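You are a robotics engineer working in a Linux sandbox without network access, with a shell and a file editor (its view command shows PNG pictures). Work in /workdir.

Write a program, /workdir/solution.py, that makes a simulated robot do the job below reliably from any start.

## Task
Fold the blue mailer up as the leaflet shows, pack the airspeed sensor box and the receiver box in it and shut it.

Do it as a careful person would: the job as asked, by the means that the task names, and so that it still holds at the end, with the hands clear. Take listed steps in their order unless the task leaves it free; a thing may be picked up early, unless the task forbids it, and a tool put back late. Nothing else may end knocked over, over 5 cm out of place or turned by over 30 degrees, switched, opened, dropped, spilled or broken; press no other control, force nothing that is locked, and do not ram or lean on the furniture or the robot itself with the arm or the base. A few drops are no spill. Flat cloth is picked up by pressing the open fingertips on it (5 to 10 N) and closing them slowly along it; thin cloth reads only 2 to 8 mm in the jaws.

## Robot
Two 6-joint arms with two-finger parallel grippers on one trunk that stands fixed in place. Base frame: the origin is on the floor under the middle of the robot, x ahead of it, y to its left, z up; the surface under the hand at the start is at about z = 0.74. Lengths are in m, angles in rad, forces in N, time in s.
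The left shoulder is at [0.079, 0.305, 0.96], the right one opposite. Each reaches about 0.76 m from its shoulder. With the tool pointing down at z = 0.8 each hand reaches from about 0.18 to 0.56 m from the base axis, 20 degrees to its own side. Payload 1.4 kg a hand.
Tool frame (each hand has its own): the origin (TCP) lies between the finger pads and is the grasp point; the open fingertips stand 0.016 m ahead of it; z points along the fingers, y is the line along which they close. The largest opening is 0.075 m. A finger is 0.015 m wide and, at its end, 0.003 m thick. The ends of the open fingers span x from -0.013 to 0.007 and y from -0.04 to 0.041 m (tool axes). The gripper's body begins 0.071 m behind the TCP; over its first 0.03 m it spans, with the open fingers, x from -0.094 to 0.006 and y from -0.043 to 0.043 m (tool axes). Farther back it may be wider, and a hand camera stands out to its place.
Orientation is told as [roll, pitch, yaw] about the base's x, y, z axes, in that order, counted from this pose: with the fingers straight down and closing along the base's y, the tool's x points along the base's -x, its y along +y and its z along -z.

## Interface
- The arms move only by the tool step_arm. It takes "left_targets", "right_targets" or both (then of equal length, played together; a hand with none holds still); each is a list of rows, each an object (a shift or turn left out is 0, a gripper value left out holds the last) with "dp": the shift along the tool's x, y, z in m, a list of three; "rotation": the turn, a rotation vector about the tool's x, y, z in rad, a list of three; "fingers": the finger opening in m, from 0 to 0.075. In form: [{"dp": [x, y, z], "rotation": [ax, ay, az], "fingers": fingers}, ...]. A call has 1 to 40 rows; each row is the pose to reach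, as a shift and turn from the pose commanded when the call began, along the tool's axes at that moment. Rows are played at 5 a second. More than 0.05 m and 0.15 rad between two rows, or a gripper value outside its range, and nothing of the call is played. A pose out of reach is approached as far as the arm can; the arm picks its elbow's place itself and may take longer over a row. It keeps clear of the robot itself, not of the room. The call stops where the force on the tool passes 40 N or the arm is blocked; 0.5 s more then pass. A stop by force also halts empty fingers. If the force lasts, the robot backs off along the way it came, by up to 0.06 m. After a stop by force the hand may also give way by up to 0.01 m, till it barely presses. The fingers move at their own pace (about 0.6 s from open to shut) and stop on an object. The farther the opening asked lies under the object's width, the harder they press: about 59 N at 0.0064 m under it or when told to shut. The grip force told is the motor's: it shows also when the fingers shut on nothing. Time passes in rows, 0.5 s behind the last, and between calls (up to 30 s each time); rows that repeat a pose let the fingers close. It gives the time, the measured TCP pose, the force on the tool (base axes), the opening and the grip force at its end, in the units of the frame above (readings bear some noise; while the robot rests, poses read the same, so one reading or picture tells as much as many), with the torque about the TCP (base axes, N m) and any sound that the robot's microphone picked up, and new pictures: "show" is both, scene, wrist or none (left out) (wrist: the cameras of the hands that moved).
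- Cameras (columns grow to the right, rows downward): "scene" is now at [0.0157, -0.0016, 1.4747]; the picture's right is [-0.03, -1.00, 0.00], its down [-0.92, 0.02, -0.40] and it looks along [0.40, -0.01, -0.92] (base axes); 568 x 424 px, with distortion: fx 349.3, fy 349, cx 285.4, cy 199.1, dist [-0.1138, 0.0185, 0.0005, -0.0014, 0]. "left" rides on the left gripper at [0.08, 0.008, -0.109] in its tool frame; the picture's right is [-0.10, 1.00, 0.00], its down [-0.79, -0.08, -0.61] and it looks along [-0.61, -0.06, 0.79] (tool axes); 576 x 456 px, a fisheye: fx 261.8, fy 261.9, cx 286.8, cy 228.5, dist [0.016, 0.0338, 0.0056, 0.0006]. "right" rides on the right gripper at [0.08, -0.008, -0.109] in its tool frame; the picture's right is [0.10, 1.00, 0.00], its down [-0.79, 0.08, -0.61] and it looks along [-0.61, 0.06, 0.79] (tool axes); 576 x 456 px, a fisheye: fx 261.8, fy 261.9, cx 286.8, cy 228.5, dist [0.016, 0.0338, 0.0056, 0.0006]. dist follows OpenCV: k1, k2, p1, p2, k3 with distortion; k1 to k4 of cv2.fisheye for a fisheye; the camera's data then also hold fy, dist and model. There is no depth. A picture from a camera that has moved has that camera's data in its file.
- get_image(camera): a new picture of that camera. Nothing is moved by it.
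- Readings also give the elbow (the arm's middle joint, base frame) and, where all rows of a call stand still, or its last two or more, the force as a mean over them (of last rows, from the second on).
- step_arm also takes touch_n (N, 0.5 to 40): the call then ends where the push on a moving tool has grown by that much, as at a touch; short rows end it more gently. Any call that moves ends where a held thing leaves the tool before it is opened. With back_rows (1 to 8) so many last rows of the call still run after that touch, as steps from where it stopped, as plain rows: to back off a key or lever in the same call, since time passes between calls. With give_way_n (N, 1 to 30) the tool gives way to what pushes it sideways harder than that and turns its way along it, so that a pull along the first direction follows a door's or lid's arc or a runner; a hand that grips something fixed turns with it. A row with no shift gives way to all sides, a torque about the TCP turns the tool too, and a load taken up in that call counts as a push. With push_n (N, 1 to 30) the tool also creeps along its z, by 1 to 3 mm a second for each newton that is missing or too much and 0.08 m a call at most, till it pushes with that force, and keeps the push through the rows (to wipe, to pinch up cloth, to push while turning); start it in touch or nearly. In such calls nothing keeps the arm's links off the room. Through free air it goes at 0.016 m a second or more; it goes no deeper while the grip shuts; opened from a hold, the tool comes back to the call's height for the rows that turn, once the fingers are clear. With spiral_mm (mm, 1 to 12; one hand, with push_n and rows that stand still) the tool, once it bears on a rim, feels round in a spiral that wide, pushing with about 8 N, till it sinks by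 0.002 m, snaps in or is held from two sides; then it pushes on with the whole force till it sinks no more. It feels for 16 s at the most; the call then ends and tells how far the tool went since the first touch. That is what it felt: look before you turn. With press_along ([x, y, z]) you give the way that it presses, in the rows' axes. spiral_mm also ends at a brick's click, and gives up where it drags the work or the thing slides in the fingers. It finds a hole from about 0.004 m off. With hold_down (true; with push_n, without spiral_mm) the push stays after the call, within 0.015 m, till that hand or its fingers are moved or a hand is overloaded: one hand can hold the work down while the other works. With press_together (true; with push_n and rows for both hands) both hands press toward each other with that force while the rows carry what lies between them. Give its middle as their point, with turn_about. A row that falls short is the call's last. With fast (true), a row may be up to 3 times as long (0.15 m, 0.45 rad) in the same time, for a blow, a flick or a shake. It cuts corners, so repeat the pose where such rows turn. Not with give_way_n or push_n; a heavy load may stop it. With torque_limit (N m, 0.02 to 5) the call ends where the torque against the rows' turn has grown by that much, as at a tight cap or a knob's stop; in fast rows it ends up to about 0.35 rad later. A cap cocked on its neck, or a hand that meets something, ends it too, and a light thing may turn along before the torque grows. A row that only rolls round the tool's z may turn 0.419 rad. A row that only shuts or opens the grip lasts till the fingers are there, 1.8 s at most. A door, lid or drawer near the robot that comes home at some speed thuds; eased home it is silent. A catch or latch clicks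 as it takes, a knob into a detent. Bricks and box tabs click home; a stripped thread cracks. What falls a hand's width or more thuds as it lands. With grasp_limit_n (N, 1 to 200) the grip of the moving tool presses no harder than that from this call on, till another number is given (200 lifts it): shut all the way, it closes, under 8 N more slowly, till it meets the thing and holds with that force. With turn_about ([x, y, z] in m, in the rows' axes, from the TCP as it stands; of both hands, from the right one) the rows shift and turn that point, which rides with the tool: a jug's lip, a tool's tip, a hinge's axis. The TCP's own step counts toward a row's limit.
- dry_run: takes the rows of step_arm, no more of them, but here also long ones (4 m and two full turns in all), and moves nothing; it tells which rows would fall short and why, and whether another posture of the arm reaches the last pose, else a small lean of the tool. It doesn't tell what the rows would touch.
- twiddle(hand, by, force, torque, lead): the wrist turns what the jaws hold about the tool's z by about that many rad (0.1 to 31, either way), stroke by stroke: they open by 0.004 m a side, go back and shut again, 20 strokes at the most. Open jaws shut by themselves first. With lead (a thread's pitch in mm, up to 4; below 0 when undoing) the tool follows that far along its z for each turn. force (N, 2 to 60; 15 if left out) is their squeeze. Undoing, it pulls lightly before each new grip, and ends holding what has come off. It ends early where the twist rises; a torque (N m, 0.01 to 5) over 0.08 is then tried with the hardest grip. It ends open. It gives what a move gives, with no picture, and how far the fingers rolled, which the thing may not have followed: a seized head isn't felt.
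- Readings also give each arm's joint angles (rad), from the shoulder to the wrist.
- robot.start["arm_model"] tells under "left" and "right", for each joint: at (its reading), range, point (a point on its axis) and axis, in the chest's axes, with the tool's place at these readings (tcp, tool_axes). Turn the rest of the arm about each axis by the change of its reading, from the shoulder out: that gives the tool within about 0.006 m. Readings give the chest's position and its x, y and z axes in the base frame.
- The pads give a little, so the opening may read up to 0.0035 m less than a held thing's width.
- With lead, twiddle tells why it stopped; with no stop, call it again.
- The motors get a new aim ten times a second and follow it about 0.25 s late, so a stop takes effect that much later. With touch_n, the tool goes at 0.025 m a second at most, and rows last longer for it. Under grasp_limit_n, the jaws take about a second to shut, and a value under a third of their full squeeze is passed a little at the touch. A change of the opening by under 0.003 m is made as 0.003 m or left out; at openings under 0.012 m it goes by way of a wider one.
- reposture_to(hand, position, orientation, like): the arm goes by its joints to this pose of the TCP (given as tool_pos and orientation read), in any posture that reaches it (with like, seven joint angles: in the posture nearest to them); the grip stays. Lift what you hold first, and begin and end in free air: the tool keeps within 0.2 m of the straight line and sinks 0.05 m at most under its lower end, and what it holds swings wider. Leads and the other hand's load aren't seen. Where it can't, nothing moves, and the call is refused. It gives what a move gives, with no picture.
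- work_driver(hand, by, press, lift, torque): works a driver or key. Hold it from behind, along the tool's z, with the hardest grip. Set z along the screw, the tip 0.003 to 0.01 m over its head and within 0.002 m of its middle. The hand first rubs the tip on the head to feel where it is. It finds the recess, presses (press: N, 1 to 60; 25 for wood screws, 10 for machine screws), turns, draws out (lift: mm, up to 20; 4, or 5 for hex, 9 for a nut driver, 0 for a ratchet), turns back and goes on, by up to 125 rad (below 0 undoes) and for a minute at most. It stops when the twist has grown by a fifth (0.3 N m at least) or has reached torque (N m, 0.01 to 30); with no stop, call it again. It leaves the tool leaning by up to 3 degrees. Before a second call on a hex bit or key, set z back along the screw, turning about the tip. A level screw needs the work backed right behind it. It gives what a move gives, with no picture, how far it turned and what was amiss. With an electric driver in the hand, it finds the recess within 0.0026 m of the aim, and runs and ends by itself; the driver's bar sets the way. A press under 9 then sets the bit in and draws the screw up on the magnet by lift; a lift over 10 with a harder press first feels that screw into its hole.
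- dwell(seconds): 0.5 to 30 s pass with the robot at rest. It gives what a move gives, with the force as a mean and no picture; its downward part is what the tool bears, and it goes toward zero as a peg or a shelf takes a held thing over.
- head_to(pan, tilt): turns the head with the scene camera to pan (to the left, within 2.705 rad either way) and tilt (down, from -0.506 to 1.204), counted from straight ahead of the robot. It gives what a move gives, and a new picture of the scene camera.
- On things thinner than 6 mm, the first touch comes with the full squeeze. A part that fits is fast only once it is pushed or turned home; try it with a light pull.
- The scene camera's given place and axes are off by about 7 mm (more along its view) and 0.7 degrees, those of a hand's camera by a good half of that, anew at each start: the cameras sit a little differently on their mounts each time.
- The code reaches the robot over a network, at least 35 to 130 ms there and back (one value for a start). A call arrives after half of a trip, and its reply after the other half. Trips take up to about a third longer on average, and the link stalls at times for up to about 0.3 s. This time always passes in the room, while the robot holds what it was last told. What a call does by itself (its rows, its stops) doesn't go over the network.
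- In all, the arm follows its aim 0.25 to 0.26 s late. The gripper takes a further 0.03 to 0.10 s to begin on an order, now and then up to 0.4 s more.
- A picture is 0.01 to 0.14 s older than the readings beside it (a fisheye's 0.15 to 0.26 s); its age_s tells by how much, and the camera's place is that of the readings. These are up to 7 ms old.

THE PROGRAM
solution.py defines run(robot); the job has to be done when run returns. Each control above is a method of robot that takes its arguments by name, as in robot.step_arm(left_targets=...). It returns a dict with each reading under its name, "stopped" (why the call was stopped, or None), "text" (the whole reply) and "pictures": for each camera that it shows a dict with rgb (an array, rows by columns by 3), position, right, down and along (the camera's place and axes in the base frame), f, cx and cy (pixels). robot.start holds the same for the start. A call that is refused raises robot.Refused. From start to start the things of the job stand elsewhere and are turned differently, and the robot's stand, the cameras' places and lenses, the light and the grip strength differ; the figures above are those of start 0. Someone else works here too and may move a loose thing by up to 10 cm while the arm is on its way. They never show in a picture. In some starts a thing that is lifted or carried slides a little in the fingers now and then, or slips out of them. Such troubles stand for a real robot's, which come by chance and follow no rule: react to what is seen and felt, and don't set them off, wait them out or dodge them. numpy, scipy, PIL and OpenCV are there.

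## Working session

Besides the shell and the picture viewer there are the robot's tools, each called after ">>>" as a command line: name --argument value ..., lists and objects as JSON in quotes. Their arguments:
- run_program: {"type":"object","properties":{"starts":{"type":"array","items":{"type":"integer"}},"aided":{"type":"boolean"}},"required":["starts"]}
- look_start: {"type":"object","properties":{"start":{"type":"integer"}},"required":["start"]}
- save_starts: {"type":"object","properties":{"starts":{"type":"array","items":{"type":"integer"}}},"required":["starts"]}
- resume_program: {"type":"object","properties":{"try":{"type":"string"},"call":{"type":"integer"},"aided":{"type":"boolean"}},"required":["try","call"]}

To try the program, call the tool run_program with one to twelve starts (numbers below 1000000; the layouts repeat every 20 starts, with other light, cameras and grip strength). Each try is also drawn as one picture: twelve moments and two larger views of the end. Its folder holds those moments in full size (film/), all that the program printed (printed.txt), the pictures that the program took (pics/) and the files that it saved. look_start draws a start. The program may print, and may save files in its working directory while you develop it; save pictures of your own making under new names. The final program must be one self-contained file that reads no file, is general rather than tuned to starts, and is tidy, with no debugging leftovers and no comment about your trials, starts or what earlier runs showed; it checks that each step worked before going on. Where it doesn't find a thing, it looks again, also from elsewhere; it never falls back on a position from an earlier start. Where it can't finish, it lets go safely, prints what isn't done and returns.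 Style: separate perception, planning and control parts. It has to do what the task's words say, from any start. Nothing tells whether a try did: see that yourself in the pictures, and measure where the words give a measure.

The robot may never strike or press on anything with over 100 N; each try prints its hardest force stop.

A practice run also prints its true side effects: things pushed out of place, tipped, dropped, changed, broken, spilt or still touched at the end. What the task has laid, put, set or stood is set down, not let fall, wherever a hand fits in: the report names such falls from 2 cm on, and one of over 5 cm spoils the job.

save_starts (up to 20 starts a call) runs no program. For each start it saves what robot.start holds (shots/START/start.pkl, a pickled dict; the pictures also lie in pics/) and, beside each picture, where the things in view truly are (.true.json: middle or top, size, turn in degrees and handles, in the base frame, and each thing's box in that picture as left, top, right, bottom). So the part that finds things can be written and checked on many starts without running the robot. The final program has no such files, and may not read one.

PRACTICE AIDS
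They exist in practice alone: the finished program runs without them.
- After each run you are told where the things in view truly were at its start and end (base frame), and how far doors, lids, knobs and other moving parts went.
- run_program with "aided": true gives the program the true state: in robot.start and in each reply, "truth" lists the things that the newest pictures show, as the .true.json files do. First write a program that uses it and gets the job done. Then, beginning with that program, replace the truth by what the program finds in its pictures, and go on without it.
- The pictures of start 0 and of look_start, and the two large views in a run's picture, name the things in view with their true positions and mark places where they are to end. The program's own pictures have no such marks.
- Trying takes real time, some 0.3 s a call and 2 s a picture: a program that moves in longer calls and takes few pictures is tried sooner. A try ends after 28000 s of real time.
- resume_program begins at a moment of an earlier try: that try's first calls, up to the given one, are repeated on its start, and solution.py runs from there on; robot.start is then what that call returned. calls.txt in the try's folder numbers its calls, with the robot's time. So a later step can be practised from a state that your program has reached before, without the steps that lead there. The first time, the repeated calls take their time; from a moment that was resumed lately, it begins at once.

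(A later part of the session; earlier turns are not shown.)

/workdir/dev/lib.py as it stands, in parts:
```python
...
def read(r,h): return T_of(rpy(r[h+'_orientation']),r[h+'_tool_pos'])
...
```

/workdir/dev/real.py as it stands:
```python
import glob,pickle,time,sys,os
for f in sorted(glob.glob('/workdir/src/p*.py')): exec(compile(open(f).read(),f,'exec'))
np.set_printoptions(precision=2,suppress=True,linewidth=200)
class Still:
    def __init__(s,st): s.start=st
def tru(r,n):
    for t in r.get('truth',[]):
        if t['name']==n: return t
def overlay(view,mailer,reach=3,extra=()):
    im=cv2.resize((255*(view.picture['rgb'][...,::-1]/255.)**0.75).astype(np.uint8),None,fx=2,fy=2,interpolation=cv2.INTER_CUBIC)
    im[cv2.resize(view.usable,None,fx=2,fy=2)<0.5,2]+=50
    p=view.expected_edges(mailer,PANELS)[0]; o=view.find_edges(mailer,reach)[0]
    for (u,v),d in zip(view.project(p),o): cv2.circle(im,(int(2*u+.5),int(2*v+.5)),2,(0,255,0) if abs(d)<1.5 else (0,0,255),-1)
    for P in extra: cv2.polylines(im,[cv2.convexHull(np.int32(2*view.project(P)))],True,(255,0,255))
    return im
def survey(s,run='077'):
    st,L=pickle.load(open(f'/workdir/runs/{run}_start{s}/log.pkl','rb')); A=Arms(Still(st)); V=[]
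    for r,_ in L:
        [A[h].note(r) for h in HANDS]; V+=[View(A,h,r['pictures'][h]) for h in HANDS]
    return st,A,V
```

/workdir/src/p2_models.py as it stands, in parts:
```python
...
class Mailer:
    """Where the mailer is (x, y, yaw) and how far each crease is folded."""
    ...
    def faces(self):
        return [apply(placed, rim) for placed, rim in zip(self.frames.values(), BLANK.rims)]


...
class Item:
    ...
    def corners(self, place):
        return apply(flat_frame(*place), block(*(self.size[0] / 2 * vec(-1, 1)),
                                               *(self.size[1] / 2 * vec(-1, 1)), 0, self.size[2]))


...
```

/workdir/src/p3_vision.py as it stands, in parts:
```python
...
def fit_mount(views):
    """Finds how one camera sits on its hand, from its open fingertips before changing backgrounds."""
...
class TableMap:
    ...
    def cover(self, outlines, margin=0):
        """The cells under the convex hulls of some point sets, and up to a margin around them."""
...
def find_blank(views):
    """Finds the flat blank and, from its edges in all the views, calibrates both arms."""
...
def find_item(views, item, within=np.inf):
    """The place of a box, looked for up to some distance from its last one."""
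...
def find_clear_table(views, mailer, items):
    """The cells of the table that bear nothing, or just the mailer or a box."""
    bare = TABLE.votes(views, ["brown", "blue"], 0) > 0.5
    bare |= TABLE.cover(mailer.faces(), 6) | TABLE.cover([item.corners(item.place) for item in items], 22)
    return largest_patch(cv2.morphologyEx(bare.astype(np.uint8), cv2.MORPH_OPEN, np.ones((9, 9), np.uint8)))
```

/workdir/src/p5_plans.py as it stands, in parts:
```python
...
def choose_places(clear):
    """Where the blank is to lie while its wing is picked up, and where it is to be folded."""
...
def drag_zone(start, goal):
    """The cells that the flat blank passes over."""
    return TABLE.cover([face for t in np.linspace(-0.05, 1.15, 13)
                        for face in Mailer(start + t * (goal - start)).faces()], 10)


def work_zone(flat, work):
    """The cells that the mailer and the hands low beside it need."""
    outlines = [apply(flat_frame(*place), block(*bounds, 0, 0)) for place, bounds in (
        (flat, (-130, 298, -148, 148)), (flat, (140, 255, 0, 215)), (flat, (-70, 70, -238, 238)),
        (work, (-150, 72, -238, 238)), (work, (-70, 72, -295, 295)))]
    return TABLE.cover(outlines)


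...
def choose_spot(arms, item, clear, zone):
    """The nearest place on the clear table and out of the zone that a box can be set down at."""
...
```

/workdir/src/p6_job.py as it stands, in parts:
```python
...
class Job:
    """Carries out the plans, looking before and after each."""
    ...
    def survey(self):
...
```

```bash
            self.arms.play({hand: self.placed(hand, aims) for hand, aims in hovers.items()}, rest=0)
            self.arms.play({hand: self.placed(hand, [path[0].shifted(0, 0, 6), path[0].pushing(0, 0, -6)])
                            for hand, path in paths.items()}, stride=15, rest=2)
            self.arms.play({hand: self.placed(hand, path + [path[-1], path[-1].pushing(0, 0, -3), path[-1].shifted(0, 0, 10),
                                                            path[-1].shifted(0, 0, 70)])
                            for hand, path in paths.items()}, rest=3)
            self.mailer = Mailer(self.mailer.place + 0.85 * (goal - self.mailer.place), self.mailer.angles)
            self.look()

    def arrange(self):
        later = work_zone(self.flat_place, self.work_place)
        self.make_room(drag_zone(self.mailer.place, self.flat_place), later)
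        self.drag(self.flat_place)
        self.withdraw(*HANDS)
        self.make_room(later, later)

    # Folding

    def pry(self, hand, pry):
        self.hover({hand: [pry.hover().shifted(0, 0, 40), pry.hover()]})
        self.move(hand, *pry.touch(), rest=0)
        _, out, height = self.arms[hand].miss @ self.mailer.pose[:3, :3] * [1, SIGN[hand], 1]
        self.move(hand, *pry.lift(out, height), rest=3)

    def pry_wing(self):
        self.hold("right", HOLD_LID)
        self.pry("left", PRY_WING)
        self.expect("left", wing=(11, 0, 30))
        self.look()
        self.lift("right", 60)

    def raise_back_wall(self):
        self.hold("right", HOLD_FLAT_FLOOR)
        self.hover({"left": [scooping_wing(147, 50)]})
        self.move("left", scooping_wing(145, 8))
        self.move("left", scooping_wing(141, 2, 1), scooping_wing(121, 2, 1), stride=10)
        self.move("left", on_wing(0, 32, 121, -1, 84, 24, 12), on_wing(0, 32, 109, -1, 88, 24, 12), stride=8)
        self.move("left", on_wing(0, 32, z=7, opening=14), on_wing(0, 32), stride=4, rest=4)
        if not 1.2 < self.arms["left"].opening < 4:
            raise Trouble("the wing is not in the jaws")
        self.move("left", *(on_wing(*angles) for angles in ((10, 28), (22, 25), (34, 22), (45, 20), (60, 17))),
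                  carrying_wing(75, 15, 0), holding=True)
        self.expect("left", back=(70, 55, 85), lid=(6, -5, 20), wing=(16, 5, 25))
        self.lift("right", 80)

    def tilt_floor(self):
        here = self.arms["left"].aim
        goal = carrying_wing(75, 15, 0).shifted(16, 0, -2).pushing(1, 0, 0).moved(flat_frame(*self.work_place))
        self.arms.play({"left": [here.pushing(0, 0, -2), goal]}, stride=15, rest=2, holding=True)
        self.mailer = Mailer(self.work_place, self.mailer.angles)
        self.hold("right", HOLD_FRONT_WALL)
        self.move("left", *(tilting(*angles) for angles in (
            (0, 75, 15), (15, 65, 14), (30, 55, 12), (45, 45, 11), (60, 35, 10), (78, 22, 8))), holding=True)
        self.move("left", *(tilting(*angles) for angles in ((60, 35, 10), (45, 45, 11), (34, 52, 12))), holding=True)
        self.lift("right", 70)
        self.move("left", tilting(17, 64, 14), tilting(0, 75, 15), holding=True)
        self.expect("left", front=(34, 10, 50), back=(72, 55, 85), lid=(4, -5, 20))
        self.withdraw("right")
        self.look(["right"])

    def fold_back_wall(self):
        self.hold("right", HOLD_SIDE_FLAP)
        self.move("left", *(carrying_wing(*angles) for angles in ((80, 13), (100, 5), (120, -3), (130, -5))),
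                  carrying_wing(143, -5).pushing(0, 0, -10), holding=True)
        self.arms.wait(30)
        last = carrying_wing(94, -3, 0)
        self.move("left", carrying_wing(122, -5, 0.5), carrying_wing(104, -5, 0.2), last, holding=True)
        self.move("left", last.opened(50), rest=3)
        self.move("left", last.opened(50).backed(45), aim(20, 200, 130, 0, 40, 0, 50), rest=0)
        self.let_go("right")
        self.expect("left", back=(84, 65, 95), lid=(0, -10, 15), wing=(5, -10, 25))
        self.withdraw(*HANDS)
        self.look()

    def fold_front_wall(self, hand="right"):
        self.hold(OTHER[hand], HOLD_FLOOR_BACK)
        front = self.mailer["front"]
        start = at_front_edge(front, 18, gap=12)
        self.move(hand, aim(-110, 100, 100, 90, -10, 15), start.shifted(0, 0, 40), start)
        self.move(hand, at_front_edge(front, 18), *(at_front_edge(angle, depth) for angle, depth in ((45, 16), (57, 14), (68, 13)) if angle > front + 3),
                  on_front_wall(82, pitch=36), *map(on_front_wall, (95, 110, 125)), on_front_wall(143, 3))
        self.arms.wait(30)
        self.move(hand, on_front_wall(120, 0.4), on_front_wall(95, 0.2), on_front_wall(70, 0))
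        self.lift(hand, 60)
        self.withdraw(hand)
        self.let_go(OTHER[hand])
        self.expect(hand, front=(82, 20, 95), back=(self.mailer["back"], 65, 95))
        self.withdraw(OTHER[hand])
        self.look()

    def fold_ears(self, hand):
        self.hold(OTHER[hand], HOLD_FLOOR)
        self.move(hand, aim(0, 200, 90, 20, 45, 10), aim(70, 175, 40, 12, 62, 5), rest=0)
        for wall in ("back", "front"):
            fold, leave = folding_ear(wall, self.mailer[wall])
            self.move(hand, *fold[:2])
            self.move(hand, *fold[2:])
            self.arms.wait(30)
            self.move(hand, *leave)
            if self.mailer[OTHER[hand] + " outer"] < 45:
                self.expect(hand, **{wall: (80, 60, 95)})
        if self.mailer[OTHER[hand] + " outer"] < 45:
            for wall in ("back", "front"):
                self.move(hand, *straightening(wall), stride=20)
                self.expect(hand, **{wall: (84, 60, 95)})
        self.expect(hand, back_ear=(95, 0, 115), front_ear=(95, 0, 115))
        self.move(hand, aim(0, 200, 90, 20, 45, 10), rest=0)
        self.withdraw(hand)
        self.look()

    def pry_side(self, hand):
        self.pry(hand, PRY_SIDE)
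        self.expect(hand, inner=(15, 0, 45), top=(2, -3, 20))
        self.look()

    def roll_side(self, hand):
        arm, clicks = self.arms[hand], self.arms.clicks
        self.move(hand, scooping_side(250, 45), scooping_side(246, 8))
        raising = raising_side()
        self.move(hand, scooping_side(240, 1, 2), scooping_side(214, 1, 2), scooping_side(207, 10), raising[0], stride=12)
        self.move(hand, *raising[1:])
        for step in rolling_side():
            self.move(hand, step)
        self.move(hand, astride_side(30, 28, 83, 2), astride_side(16, 32, 81, 4), rest=2)
        self.move(hand, astride_side(22, 0, 84, -2), rest=5, grasp_limit_n=200)
        for _ in range(6):
            if arm.opening < 10.5:
                break
            self.move(hand, astride_side(22, 0, 94.5 - arm.opening / 2, -3), rest=10)
        self.move(hand, astride_side(22, 0, down=6), rest=5, grasp_limit_n=5)
        self.move(hand, astride_side(18, 0, down=12), stride=3, rest=10)
        self.move(hand, astride_side(24, 30), rest=3, grasp_limit_n=200)
        self.move(hand, astride_side(95, 30))
        if self.arms.clicks == clicks:
            self.move(hand, over_side(90), rest=3)
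            self.move(hand, over_side(70), over_side(66, 10), stride=10, rest=3)
            self.move(hand, over_side(68), over_side(100))
        self.expect(hand, outer=(90, 0, 100), top=(82, 0, 100), inner=(98, 0, 105), front=(88, 70, 95), back=(88, 70, 95),
                    back_ear=(90, 80, 100), front_ear=(90, 80, 100))
        self.withdraw(hand)
        self.let_go(OTHER[hand])
        self.withdraw(OTHER[hand])
        self.look()

    def fold_wing(self, hand):
        self.hold(OTHER[hand], HOLD_FLOOR_FRONT)
        fold, leave = folding_wing(163)
        self.move(hand, *fold[:3])
        self.move(hand, *fold[3:])
        self.arms.wait(15)
        self.move(hand, *leave, rest=0)
        self.expect(hand, wing=(96, 0, 115), lid=(0, -15, 15))
        self.withdraw(hand)
        self.let_go(OTHER[hand])
        self.withdraw(OTHER[hand])
        self.look()

    def pack(self, item):
        hand = self.pick(item)
        spot = apply(self.mailer.pose, (2, 29 * SIGN[hand], 0))
        self.set_down(hand, item, (*spot[:2], self.mailer.place[2]), CARD, 82, 8)
        self.arms.play({hand: [self.arms[hand].aim.shifted(-50, 0, 15)]}, rest=0)
        self.withdraw(hand)
        self.look()

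    def fold_tuck(self, hand="left"):
        jaws = on_tuck(0, self.mailer["lid"], 40)
        self.move(hand, aim(0, 170, 260, 90, 0, 45, 40), jaws.backed(60), jaws)
        self.move(hand, jaws.opened(0), rest=4)
        self.move(hand, *(on_tuck(tuck, lid, down=4) for tuck, lid in ((20, 0), (45, 0), (70, 0), (88, 0))))
        self.arms.wait(10)
        self.move(hand, on_tuck(55, 0, down=1))
        self.move(hand, on_tuck(55, 0, 40), rest=3)
        self.move(hand, on_tuck(55, 0, 40).backed(60), rest=3)
        self.expect(hand, tuck=(49, 0, 80), lid=(0, -15, 15))
        self.look()

    def shut(self, hand="left"):
        start = astride_lid(self.mailer["lid"] + 1, self.mailer["tuck"], 50, 0, 0, 60, gap=8)
        self.move(hand, aim(-40, 90, 270, 90, -20, 35, 60), start.shifted(0, 0, 40), start)
        self.move(hand, *shutting(), rest=3)
        self.move(hand, on_lid(90, 10, 40), on_lid(90, 10, 40, gap=60), rest=0)
        self.expect(hand, lid=(91, 0, 95), tuck=(88, 40, 100), wing=(90, 80, 100))
        self.withdraw(hand)
        self.look()

    def steps(self):
        return [(self.survey,), (self.arrange,), (self.pry_wing,), (self.raise_back_wall,), (self.tilt_floor,),
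                (self.fold_back_wall,), (self.fold_front_wall,),
                (self.fold_ears, "right"), (self.pry_side, "right"), (self.roll_side, "right"),
                (self.fold_ears, "left"), (self.pry_side, "left"), (self.roll_side, "left"),
                (self.fold_wing, "left"), (self.fold_wing, "right"),
                (self.pack, self.items[0]), (self.pack, self.items[1]), (self.fold_tuck,), (self.shut,)]


def run(robot):
    job = Job(robot)
    for step, *arguments in job.steps():
        step(*arguments)
E
python - <<'E'
p='/workdir/src/p4_arms.py'; s=open(p).read()
s=s.replace('''    @property
    def tool(self):
        return self.chain.forward(self.joints)[0]
''','''    def restate(self):
        """Brings the last aim in line with a new calibration."""
        tool = self.chain.forward(self.last.joints)[0]
        self.last.aim = replace(self.aim, point=apply(tool, self.aim.at), attitude=tool[:3, :3])

    @property
    def tool(self):
        return self.chain.forward(self.joints)[0]
''')
open(p,'w').write(s)
E
cat > dev/tail.py <<'E'

# ---------------- dev tail ----------------
import pickle,time,traceback,glob
np.set_printoptions(precision=1,suppress=True,linewidth=200)
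NAMES={'front wall':'front','back wall':'back','lid':'lid','tuck flap':'tuck'}
for w_ in HANDS:
    for k_,v_ in (('outer wall','outer'),('wall top','top'),('inner wall','inner'),('back ear','back ear'),('front ear','front ear'),('lid wing','wing')): NAMES[w_+' '+k_]=w_+' '+v_
def ab(n): return {'front':'F','back':'B','lid':'L','tuck':'T'}.get(n) or n[0]+{'outer':'O','top':'P','inner':'I','back ear':'BE','front ear':'FE','wing':'W'}[n.split(' ',1)[1]]
def true_mailer(T):
    m=T.get('blue mailer'); P={NAMES[k[12:]]:t for k,t in T.items() if k[12:] in NAMES and k.startswith('blue mailer') and 'now' in t}; a={k:t['now'] for k,t in P.items()}
    if not m: return None,a
    A=[(0,0)];B=[m['centre'][:2]]
    for n,p in {'front':(-56.4,0),'back':(56.4,0),'left outer':(0,93.2),'right outer':(0,-93.2)}.items():
        if n in P and 'pivot' in P[n]: A.append(p); B.append(P[n]['pivot'][:2])
    A=np.array(A,float);B=1000*np.array(B); yaw=(m['yaw']+180)%180-90
    if len(A)>2:
        u=A-A.mean(0); b=B-B.mean(0); yaw=np.clip(np.degrees(np.arctan2((u[:,0]*b[:,1]-u[:,1]*b[:,0]).sum(),(u*b).sum())),yaw-.5,yaw+.5)
    place=np.r_[B.mean(0)-turn(yaw*Z)[:2,:2]@A.mean(0),yaw]
    for n,s,kids in (('back',1,('lid','left back ear','right back ear')),('front',-1,('left front ear','right front ear'))):
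        v=[apply(inv(flat_frame(*place)),1000*np.array(P[k]['pivot'])-740*Z) for k in kids if k in P and 'pivot' in P[k]]
        if n not in a and v and not m['tilt']: a[n]=float(np.degrees(np.arctan2(v[0][2]-1.3,s*v[0][0]-56.4)).round())
    return place,a
class Spy:
    def __init__(s,robot): s.robot=robot; s.start=robot.start; s.Refused=robot.Refused; s.n=0; s.truth={}; s.trace=[]; s.time=0
    def __getattr__(s,name):
        def f(**kw):
            s.n+=1; r=getattr(s.robot,name)(**kw); s.truth.update({t['name']:t for t in r.get('truth',[])}); s.time=r.get('time',s.time)
            odd=[l[:110] for l in r['text'].split('\n') if 'reach' in l or 'heard' in l or 'stop' in l.lower()]
            if odd: print('  !!',s.n,odd)
            s.last=r; return r
        return f
def fmt(a,keys=None): return ' '.join(f'{ab(k)}={v:.0f}' for k,v in a.items() if (k in keys if keys is not None else abs(v)>=1))
DEV=dict(G=np.eye(4),looks=[],states={},step='',known={},trace=[])
def shot(v): return dict(hand=v.arm.hand,pic={**v.picture,'rgb':cv2.imencode('.png',v.picture['rgb'])[1]},arms={a.hand:(a.reading,a.joints,a.opening) for a,_,_ in v.stance})
_views=Job.views
def views(s,hands=HANDS):
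    spy=s.arms.robot; spy.truth={}; V=_views(s,hands)
    DEV['looks'].append(dict(step=DEV['step'],n=spy.n,shots=[shot(v) for v in V],truth=dict(spy.truth),prior=s.mailer and (s.mailer.place,dict(s.mailer.angles)),doubts=dict(s.doubts),items=[i.place for i in s.items],known=dict(DEV['known'])))
    return V
Job.views=views
def gauged(place):
    M=DEV['G']@flat_frame(*place); return vec(M[0,3],M[1,3],turn_vector(M[:3,:3])[2])
_look=Job.look
def look(s,*a,**k):
    doubts=dict(s.doubts); before=s.mailer.place; t0=time.process_time(); d=_look(s,*a,**k); spy=s.arms.robot; place,ang=true_mailer(spy.truth); DEV['known'].update(ang)
    DEV['looks'][-1]['result']=(s.mailer.place,dict(s.mailer.angles)); note=''
    if place is not None:
        e=s.mailer.place-gauged(place); bad={k:s.mailer[k]-v for k,v in ang.items() if abs(s.mailer[k]-v)>5}
        if norm(e*[1,1,2])>4.5: note+=f' PLACE-ERR{e}'
        if bad: note+=' ERR '+fmt(bad)
        if CHEAT:
            s.mailer=Mailer(gauged(place) if norm(e*[1,1,2])>6 else s.mailer.place,{**s.mailer.angles,**ang}); d=norm((s.mailer.place-before)*[1,1,2])
    if doubts or note or VERBOSE: print(f'  look {spy.n}',s.mailer.place,fmt(ang if CHEAT else s.mailer.angles,doubts),note)
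    return d
Job.look=look
_play=Arms.play
def play(s,paths,**k):
    _play(s,paths,**k); spy=s.robot; place,ang=true_mailer({t['name']:t for t in spy.last.get('truth',[])}); DEV['known'].update(ang)
    DEV['trace'].append(dict(step=DEV['step'],n=spy.n,time=spy.time,place=None if place is None else gauged(place),ang=ang,tilt=spy.truth.get('blue mailer',{}).get('tilt'),
        hands={h:(s[h].aim.point,s[h].miss,s[h].aim.force,s[h].opening,spy.last.get(h+'_ft_force')) for h in paths},items={n:spy.truth[n] for n in ('airspeed sensor box','receiver box') if n in spy.truth}))
Arms.play=play
def run(robot):
    spy=Spy(robot); first=0
    if RESUME:
        old=pickle.load(open(glob.glob(f'/workdir/runs/{RESUME[0]}*')[0]+'/dev.pkl','rb')); spy.start=old['start']; job=Job(spy); spy.n=RESUME[1]
        DEV.update(G=old['G'],states={k:v for k,v in old['states'].items() if k<=spy.n}); first,state=DEV['states'][spy.n]; thaw(job,state)
    else: job=Job(spy)
    DEV['start']={k:v for k,v in spy.start.items() if k!='pictures'}
    try:
        for i in range(first,min(len(job.steps()),LAST)):
            step,*args=job.steps()[i]; DEV['states'][spy.n]=(i,freeze(job)); DEV['step']=step.__name__+''.join(' '+getattr(a,'colour',a) for a in args)
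            print(f'{i} {DEV["step"]} @{spy.n} t{spy.time:.0f}'); step(*args)
            if i==0:
                place,_=true_mailer(spy.truth)
                if place is not None: DEV['G']=job.mailer.pose@inv(flat_frame(*place))
                print('  ',job.mailer.place,job.flat_place,[i.place for i in job.items])
        DEV['states'][spy.n]=(i+1,freeze(job))
    except Exception as e: print('FAILED',spy.n,repr(e),'' if isinstance(e,Trouble) else traceback.format_exc()[-900:])
    finally:
        DEV['cal']={h:(job.arms[h].errors,job.arms[h].mount) for h in HANDS}; pickle.dump(DEV,open('dev.pkl','wb'))
def plain(o):
    if isinstance(o,(Aim,Row,Mailer,Item)): return ('@',type(o).__name__,{k:plain(v) for k,v in vars(o).items()})
    if isinstance(o,list): return [plain(v) for v in o]
    if isinstance(o,dict): return {k:plain(v) for k,v in o.items()}
    return copy(o)
def rich(o):
    if isinstance(o,tuple) and len(o)==3 and isinstance(o[0],str) and o[0]=='@': return globals()[o[1]](**{k:rich(v) for k,v in o[2].items()})
    if isinstance(o,list): return [rich(v) for v in o]
    if isinstance(o,dict): return {k:rich(v) for k,v in o.items()}
    return o
def freeze(job): return plain({k:v for k,v in vars(job).items() if k!='arms'}),{h:plain({k:v for k,v in vars(job.arms[h]).items() if 'chain' not in k}) for h in HANDS},job.arms.clicks
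def thaw(job,state):
    vars(job).update(rich(state[0])); job.arms.clicks=state[2]
    for h in HANDS: vars(job.arms[h]).update(rich(state[1][h])); job.arms[h].calibrate(job.arms[h].errors)
E
cat > mk.py <<'E'
# python mk.py [clean] [K=V ...]
import sys,glob
src=''.join(open(f).read() for f in sorted(glob.glob('/workdir/src/p*.py')))
o=dict(CHEAT='True',VERBOSE='False',RESUME='None',LAST='99'); o.update(a.split('=',1) for a in sys.argv[1:] if '=' in a)
if 'clean' not in sys.argv: src+='\n'+'\n'.join(f'{k}={v}' for k,v in o.items())+open('/workdir/dev/tail.py').read()
open('/workdir/solution.py','w').write(src)
E
cat > dev/mock3.py <<'E'
# python dev/mock3.py y0 [x0]: plays all steps after the survey on ideal arms; reports reach, chest and hand gaps
import sys; sys.path.insert(0,'/workdir/dev')
import geo,numpy as np
exec(open('/workdir/dev/real.py').read())
def M(T): T=T.copy(); T[:3,3]=T[:3,3]/1000+[0,0,.74]; return T
st=pickle.load(open('/workdir/shots/9/start.pkl','rb'))
class R:
    start=st; Refused=RuntimeError
def mock(y0,x0=None,steps=None):
    job=Job(R()); A=job.arms; W={}
    def play(paths,stride=30,rest=1,holding=False,**k):
        plans={h:A[h].plan(a,stride) for h,a in paths.items()}; n=max(map(len,plans.values())); W['t']=W.get('t',0)+.2*(n+rest)+.6
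        for i in range(n-1,-1,-2):
            rows=[plans[h][min(i,len(plans[h])-1)] if h in plans else A[h].last for h in HANDS]; T=[A[h].chain.forward(r.joints)[0] for h,r in zip(HANDS,rows)]
            for h,r,t in zip(HANDS,rows,T):
                if h in plans:
                    W['lean']=max(W.get('lean',(0,)),(round(norm(turn_vector(t[:3,:3].T@r.aim.attitude))),h[0]))
                    if t[0,3]<330: W['chest']=min(W.get('chest',(99,)),(geo.chest(M(t),r.aim.opening/1000),h[0]))
            if norm(T[0][:3,3]-T[1][:3,3])<220: W['gap']=min(W.get('gap',(99,)),geo.handgap(M(T[0]),rows[0].aim.opening/1000,M(T[1]),rows[1].aim.opening/1000))
        for h,p in plans.items():
            A[h].last=p[-1]; A[h].joints=p[-1].joints; A[h].opening=max(p[-1].aim.opening,W.get('w',2.2))
    A.play=play; A.wait=lambda s:W.update(t=W['t']+s)
    def look(*a,**k): job.doubts={}; return 0
    job.look=look; job.views=lambda *a:None; globals()['find_item']=lambda v,i,**k:i.place
    job.flat_place=vec(268,y0,5); job.work_place=vec(x0 or WORK_X,y0,0); job.mailer=Mailer(job.flat_place); job.withdraw(*HANDS)
    job.items[0].place=vec(545,y0+215,0); job.items[1].place=vec(510,y0-200,90); total=0
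    for i,(f,*a) in enumerate(job.steps()):
        if i<2: continue
        W.clear(); e=''
        if f.__name__=='pack': W['w']=a[0].size[1]
        try: f(*a)
        except Trouble as t: e=str(t)
        total+=W.pop('t',0); W.pop('w',0)
        o={k:v for k,v in W.items() if (k=='lean' and v[0]>2) or (k=='chest' and v[0]<10) or (k=='gap' and v[0]<15)}
        if o or e: print(y0,i,f.__name__,a if f.__name__!='pack' else '',o,e)
    print('time',round(total))
for y in sys.argv[1].split(','): mock(float(y),float(sys.argv[2]) if len(sys.argv)>2 else None)
E
python dev/mock3.py 0,-80
```

```text
0.0 7 fold_ears ['right'] {'chest': (8, 'r')} 
0.0 9 roll_side ['right'] {'gap': (13, 'root-', 'root+')} 
0.0 12 roll_side ['left'] {'gap': (13, 'body', 'root+')} 
0.0 13 fold_wing ['left'] {'gap': (11, 'tip+', 'body')} 
0.0 14 fold_wing ['right'] {'gap': (11, 'body', 'tip+')} 
0.0 17 fold_tuck [] {'lean': (6, 'l')} 
time 614
-80.0 7 fold_ears ['right'] {'lean': (4, 'r'), 'chest': (8, 'r')} 
-80.0 9 roll_side ['right'] {'gap': (13, 'root-', 'root+')} 
-80.0 12 roll_side ['left'] {'gap': (13, 'body', 'root+')} 
-80.0 13 fold_wing ['left'] {'gap': (11, 'tip+', 'body')} 
-80.0 14 fold_wing ['right'] {'lean': (7, 'r'), 'gap': (11, 'body', 'tip+')} 
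-80.0 18 shut [] {} a place is out of the left arm's reach
time 599
```

```bash
cd /workdir; sed -i 's/def fold_tuck(self, hand="left"):/def fold_tuck(self):\n        hand = HANDS[int(self.mailer.place[1] < 0)]/; s/def shut(self, hand="left"):/def shut(self):\n        hand = HANDS[int(self.mailer.place[1] < 0)]/' src/p6_job.py; python dev/mock3.py -80,-40 | grep -v gap; cat > tmp/t14.py <<'E'
exec(open('/workdir/dev/real.py').read())
ims=[]
for s in (0,2,7,11,12,14):
    st,A,V=survey(s)
    for h in HANDS: fit_mount([v for v in V if v.arm is A[h] and v.opening>70])
    m,_=find_blank(V); items=Job(Still(st)).items; t0=time.time()
    for it in items:
        it.place=find_item(V,it); t=tru(st,it.name); print(it.place,t and (t['centre'],t['yaw']),end=' ')
    clear=find_clear_table(V,m,items); flat,work=choose_places(clear); later=work_zone(flat,work); dz=drag_zone(m.place,flat); print(flat,round(time.time()-t0,1))
    im=np.dstack([later*120,dz*90,clear*200]).astype(np.uint8)
    for zone,mm in ((dz,m),(later,Mailer(flat))):
      for it,ot in zip(items,items[::-1]):
        c=TABLE.cover([it.corners(it.place)]); im[c]=255
        if (c&zone).any():
            cl=clear&~TABLE.cover([ot.corners(ot.place),*mm.faces()],4); sp=choose_spot(A,it,cl,zone|later); k=1
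            if sp is None: sp=choose_spot(A,it,cl,zone); k=2
            print('   stage',it.colour,k,sp)
            if sp is not None: it.place=sp
    for it in items: im[TABLE.cover([it.corners(it.place)])]=(0,255,255)
    ims.append(im[::-1,::-1])
cv2.imwrite('tmp/a.png',cv2.resize(np.vstack([np.hstack(ims[:3]),np.hstack(ims[3:])]),None,fx=1.7,fy=1.7))
E
python tmp/t14.py
```

```text
-80.0 7 fold_ears ['right'] {'lean': (4, 'r'), 'chest': (8, 'r')} 
-80.0 17 fold_tuck [] {'lean': (7, 'r')} 
time 614
-40.0 7 fold_ears ['right'] {'chest': (8, 'r')} 
-40.0 17 fold_tuck [] {'lean': (6, 'r')} 
time 614
[495.   106.5   -2.25] ([0.493, 0.107, 0.749], -1.0) [ 515.  -367.    95.5] ([0.515, -0.366, 0.749], -86.0) [268. -68.   5.] 0.5
   stage white 1 [552. 132.   0.]
[510.5 390.  153. ] ([0.509, 0.387, 0.749], 153.0) [ 484.   -151.     66.75] ([0.483, -0.153, 0.749], 66.0) [268.  36.   5.] 0.5
   stage yellow 1 [ 520. -152.    0.]
[576.  420.5   6. ] ([0.621, 0.273, 0.749], 85.0) [ 668.5 -115.   164. ] ([0.667, -0.115, 0.749], 167.0) [268.   0.   5.] 0.4
[465.5  134.5   77.75] ([0.466, 0.136, 0.749], -101.0) [ 517.5 -347.5  154. ] ([0.516, -0.346, 0.749], -24.0) [268. -64.   5.] 0.4
   stage white 1 [552. 140.   0.]
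   stage yellow 1 [ 520. -340.    0.]
[537.   45.   95.5] ([0.536, 0.044, 0.749], 97.0) [ 484.  -326.    -4.5] ([0.479, -0.325, 0.749], -4.0) [268. -20.   5.] 0.5
   stage white 1 [584. 124. -90.]
   stage yellow 1 [ 520. -328.    0.]
[556.   280.   159.25] ([0.553, 0.279, 0.749], -20.0) [566.5 -57.5  79. ] ([0.566, -0.058, 0.749], -102.0) [268.   0.   5.] 0.5
   stage yellow 1 [ 576. -152.    0.]
```

View /workdir/tmp/a.png

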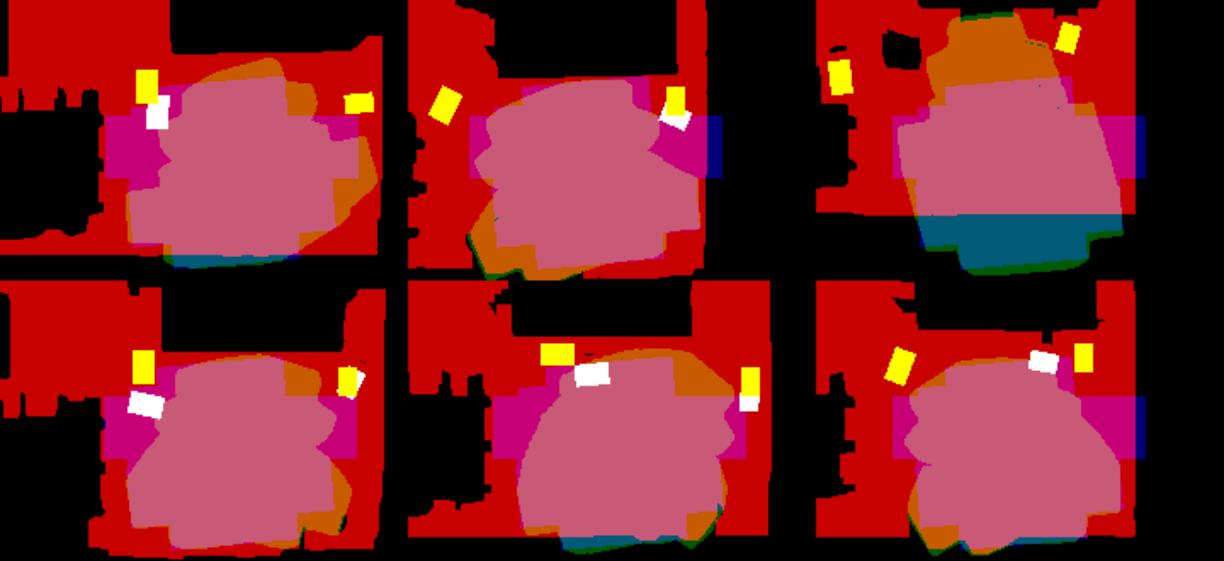

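```bash
cd /workdir && ls src dev tmp && wc -l src/*.py dev/tail.py mk.py
```

```text
dev:
__pycache__
cam.py
geo.py
gripview.py
h.py
kcal.py
lib.py
mock.py
mock2.py
mock3.py
mos.py
ops.py
opt.py
outl.py
real.py
seq.py
stiff.py
tail.py
tips.py
wr.py

src:
p1_geometry.py
p2_models.py
p3_vision.py
p4_arms.py
p5_plans.py
p6_job.py

tmp:
a.png
b.png
cal.pkl
cal9.pkl
cams.pkl
log.pkl
m0.png
m1.png
mean.png
states.pkl
t.py
t1.py
t10.py
t11.py
t12.py
t13.py
t14.py
t2.py
t3.py
t4.py
t5.py
t6.py
t7.py
t8.py
t9.py
   95 src/p1_geometry.py
  162 src/p2_models.py
  318 src/p3_vision.py
  285 src/p4_arms.py
  291 src/p5_plans.py
  343 src/p6_job.py
   94 dev/tail.py
    6 mk.py
 1594 total
```

```bash
cd /workdir && cat src/p1_*.py src/p2_*.py
```

```text
"""Folds a blue mailer, packs two small boxes in it and shuts it.

Lengths are in mm, angles in degrees and forces in N, unless stated otherwise.
The table frame is the base frame raised to the table top. The mailer frame lies under
the middle of the mailer's floor, with x towards the lid. Motions are planned for the
left hand and the left half of the mailer, and mirrored for the right.
"""
import re
from copy import copy
from dataclasses import dataclass, field, replace

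import cv2
import numpy as np
from numpy.linalg import inv, norm
from scipy.ndimage import map_coordinates
from scipy.optimize import least_squares
from scipy.spatial.transform import Rotation

HANDS = ("left", "right")
OTHER = {"left": "right", "right": "left"}
SIGN = {"left": 1, "right": -1}
TABLE_HEIGHT = 740.0


class Trouble(Exception):
    """Something did not go as planned."""


# ----------------------------------------------------------------------------------------
# Geometry
# ----------------------------------------------------------------------------------------

X, Y, Z = np.eye(3)
FINGERS_DOWN = np.diag([-1.0, 1.0, -1.0])


def vec(*values):
    return np.array(values, float)


def cos_sin(angle):
    return np.cos(np.radians(angle)), np.sin(np.radians(angle))


def turn(vector):
    """Rotation matrix of a rotation vector."""
    return cv2.Rodrigues(np.radians(np.asarray(vector, float)))[0]


def turn_vector(matrix):
    return np.degrees(Rotation.from_matrix(matrix).as_rotvec())


def nearest_turn(matrix):
    u, _, vt = np.linalg.svd(np.asarray(matrix, float))
    return u @ vt


def frame(rotation=np.eye(3), origin=(0, 0, 0)):
    result = np.eye(4)
    result[:3, :3], result[:3, 3] = rotation, origin
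    return result


def flat_frame(x, y, yaw):
    return frame(turn(yaw * Z), (x, y, 0))


def hinge_frame(point, axis, angle):
    rotation = turn(angle * axis)
    return frame(rotation, point - rotation @ point)


def apply(transform, points):
    return np.asarray(points, float) @ transform[:3, :3].T + transform[:3, 3]


def twist(point, axis):
    """Spatial velocity of a turn by one degree about a line."""
    return np.radians(np.r_[axis, np.cross(point, axis)])


def slide(direction):
    """Spatial velocity of a shift by one mm."""
    return np.r_[0, 0, 0, direction]


def rectangle(x0, x1, y0, y1):
    return [(x0, y0), (x1, y0), (x1, y1), (x0, y1)]


def mirrored(half):
    """Whole outline from its left half."""
    return half + [(x, -y) for x, y in half[::-1]]

# ----------------------------------------------------------------------------------------
# Shapes of the mailer, the boxes and the hands
# ----------------------------------------------------------------------------------------

CARD = 2.6
WALL_X, SIDE_Y, WALL_HEIGHT = 56.4, 93.2, 63.1
LID_X, TUCK_X = 119.3, 229.2
EAR_Y, INNER_Y, INNER_END, WING_Y, WING_END = 90.0, 163.0, 223.6, 82.0, 136.0


@dataclass
class Panel:
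    """A piece of the flat blank, hinged on its parent."""
    parent: str
    pivot: np.ndarray
    axis: np.ndarray
    outline: np.ndarray


def make_panels():
    """The floor, walls, lid and tuck, and the side panels named "left ear" and so on."""
    def panel(parent, x, y, axis, outline):
        return Panel(parent, vec(x, y, CARD / 2), axis, np.array(outline, float))

    panels = {
        "floor": panel(None, 0, 0, Z, rectangle(-WALL_X, WALL_X, -SIDE_Y, SIDE_Y)),
        "front": panel("floor", -WALL_X, 0, Y, mirrored(
            [(-109.5, 2), (-112.4, 7), (-119.5, 10), (-119.5, EAR_Y), (-WALL_X, EAR_Y)])),
        "back": panel("floor", WALL_X, 0, -Y, rectangle(WALL_X, LID_X, -EAR_Y, EAR_Y)),
        "lid": panel("back", LID_X, 0, -Y, rectangle(LID_X, TUCK_X, -WING_Y, WING_Y)),
        "tuck": panel("lid", TUCK_X, 0, -Y, mirrored(
            [(TUCK_X, 77.6), (268, 77.6), (278, 75), (285.3, 67.6), (288, 57.6)])),
    }
    ear = [(59.6, EAR_Y), (117.2, EAR_Y), (115.6, 119), (101.2, 141.6), (60, 141.6)]
    wing = [(120.4, WING_Y), (126.8, 100), (135, 111.5), (144, 120), (156, 129), (168.8, WING_END),
            (204, WING_END), (223, 84), (223, WING_Y)]
    for side in HANDS:
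        for name, parent, y, outline in (
                ("back ear", "back", EAR_Y, ear),
                ("front ear", "front", EAR_Y, [(-x, y) for x, y in ear]),
                ("outer", "floor", SIDE_Y, rectangle(-57.2, 57.2, SIDE_Y, 156.3)),
                ("top", side + " outer", 156.3, rectangle(-53.4, 53.4, 156.3, INNER_Y)),
                ("inner", side + " top", INNER_Y,
                 [(-53.4, INNER_Y), (53.4, INNER_Y), (50.6, INNER_END), (-50.6, INNER_END)]),
                ("wing", "lid", WING_Y, wing)):
            panels[f"{side} {name}"] = panel(parent, 0, SIGN[side] * y, SIGN[side] * X,
                                             np.array(outline) * [1, SIGN[side]])
    return panels


PANELS = make_panels()
PANEL_NUMBER = {name: number for number, name in enumerate(PANELS)}


def carried_by(crease):
    """Names of the panels that turn with a crease."""
    return [crease] + [name for child, panel in PANELS.items() if panel.parent == crease
                       for name in carried_by(child)]


def panel_frames(angles, pose=np.eye(4)):
    """For each panel, the frame that takes its points from the flat blank to where they are."""
    frames = {None: pose}
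    for name, panel in PANELS.items():
        frames[name] = frames[panel.parent] @ hinge_frame(panel.pivot, panel.axis, angles.get(name, 0))
    return {name: frames[name] for name in PANELS}


class Blank:
    """The flat blank as a map of its panels and as points along their edges."""
    CORNER = vec(-130, -235)

    def __init__(self):
        self.map = np.full((860, 940), -1, np.int16)
        points, normals, owners = [], [], []
        for number, panel in enumerate(PANELS.values()):
            corners = panel.outline
            cv2.fillPoly(self.map, [np.int32(2 * (corners - self.CORNER))[:, ::-1]], number)
            way = np.sign(cv2.contourArea(np.float32(corners), oriented=True))
            for a, b in zip(corners, np.roll(corners, -1, 0)):
                count = int(norm(b - a) / 5)
                for t in (np.arange(count) + 0.5) / max(count, 1):
                    points.append([*(a + t * (b - a)), CARD / 2])
                    normals.append(way * vec(b[1] - a[1], a[0] - b[0], 0) / norm(b - a))
                    owners.append(number)
        self.points, self.normals, self.owners = np.array(points), np.array(normals), np.array(owners)
        self.cut = self.panel_at(self.points + 1.2 * self.normals) < 0
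        self.rims = [np.array([[*(a + t * (b - a)), CARD / 2]
                               for a, b in zip(panel.outline, np.roll(panel.outline, -1, 0))
                               for t in np.arange(0, 1, 1 / (1 + int(norm(b - a) / 25)))])
                     for panel in PANELS.values()]

    def panel_at(self, points):
        cell = np.clip(2 * (points[:, :2] - self.CORNER), 0, np.array(self.map.shape) - 1).astype(int)
        return self.map[cell[:, 0], cell[:, 1]]

    def depth(self, frames, eye, points):
        """How far along the ray to each point the first panel is met; 1 is at the point."""
        nearest = np.full(len(points), np.inf)
        for number, placed in enumerate(frames.values()):
            origin = apply(inv(placed), eye)
            rays = (points - eye) @ placed[:3, :3]
            along = (CARD / 2 - origin[2]) / (rays[:, 2] + 1e-9)
            hit = (along > 0) & (self.panel_at(origin + along[:, None] * rays) == number)
            nearest = np.where(hit, np.minimum(nearest, along), nearest)
        return nearest


BLANK = Blank()


@dataclass
class Mailer:
    """Where the mailer is (x, y, yaw) and how far each crease is folded."""
    place: np.ndarray
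    angles: dict = field(default_factory=dict)

    @property
    def pose(self):
        return flat_frame(*self.place)

    @property
    def frames(self):
        return panel_frames(self.angles, self.pose)

    def __getitem__(self, crease):
        return self.angles.get(crease, 0.0)

    def folded(self, angles):
        return Mailer(self.place, {**self.angles, **angles})

    def faces(self):
        return [apply(placed, rim) for placed, rim in zip(self.frames.values(), BLANK.rims)]


@dataclass
class Item:
    """A box to be packed; its place is x, y and the yaw of its long side."""
    name: str
    colour: str
    size: np.ndarray
    place: np.ndarray = None

    def corners(self, place):
        return apply(flat_frame(*place), block(*(self.size[0] / 2 * vec(-1, 1)),
                                               *(self.size[1] / 2 * vec(-1, 1)), 0, self.size[2]))


def block(x0, x1, y0, y1, z0, z1):
    return np.array([(x, y, z) for x in (x0, x1) for y in (y0, y1) for z in (z0, z1)], float)


def hand_parts(opening):
    """Convex pieces of a hand, in its tool frame."""
    parts = [block(-94, 6, -43, 43, -101, -71), block(-77, -11, -33, 33, -270, -101)]
    for sign in (1, -1):
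        sections = [[(x, sign * (opening / 2 + y), z) for x in (x0, x1) for y in (0, thickness)]
                    for z, x0, x1, thickness in ((14, -8, 3, 2.5), (-12, -29, 4, 6), (-42, -55, 6, 17),
                                                 (-58, -99, 7, 23), (-72, -99, 8, 23))]
        parts += [np.array(a + b, float) for a, b in zip(sections, sections[1:])]
    return parts
```

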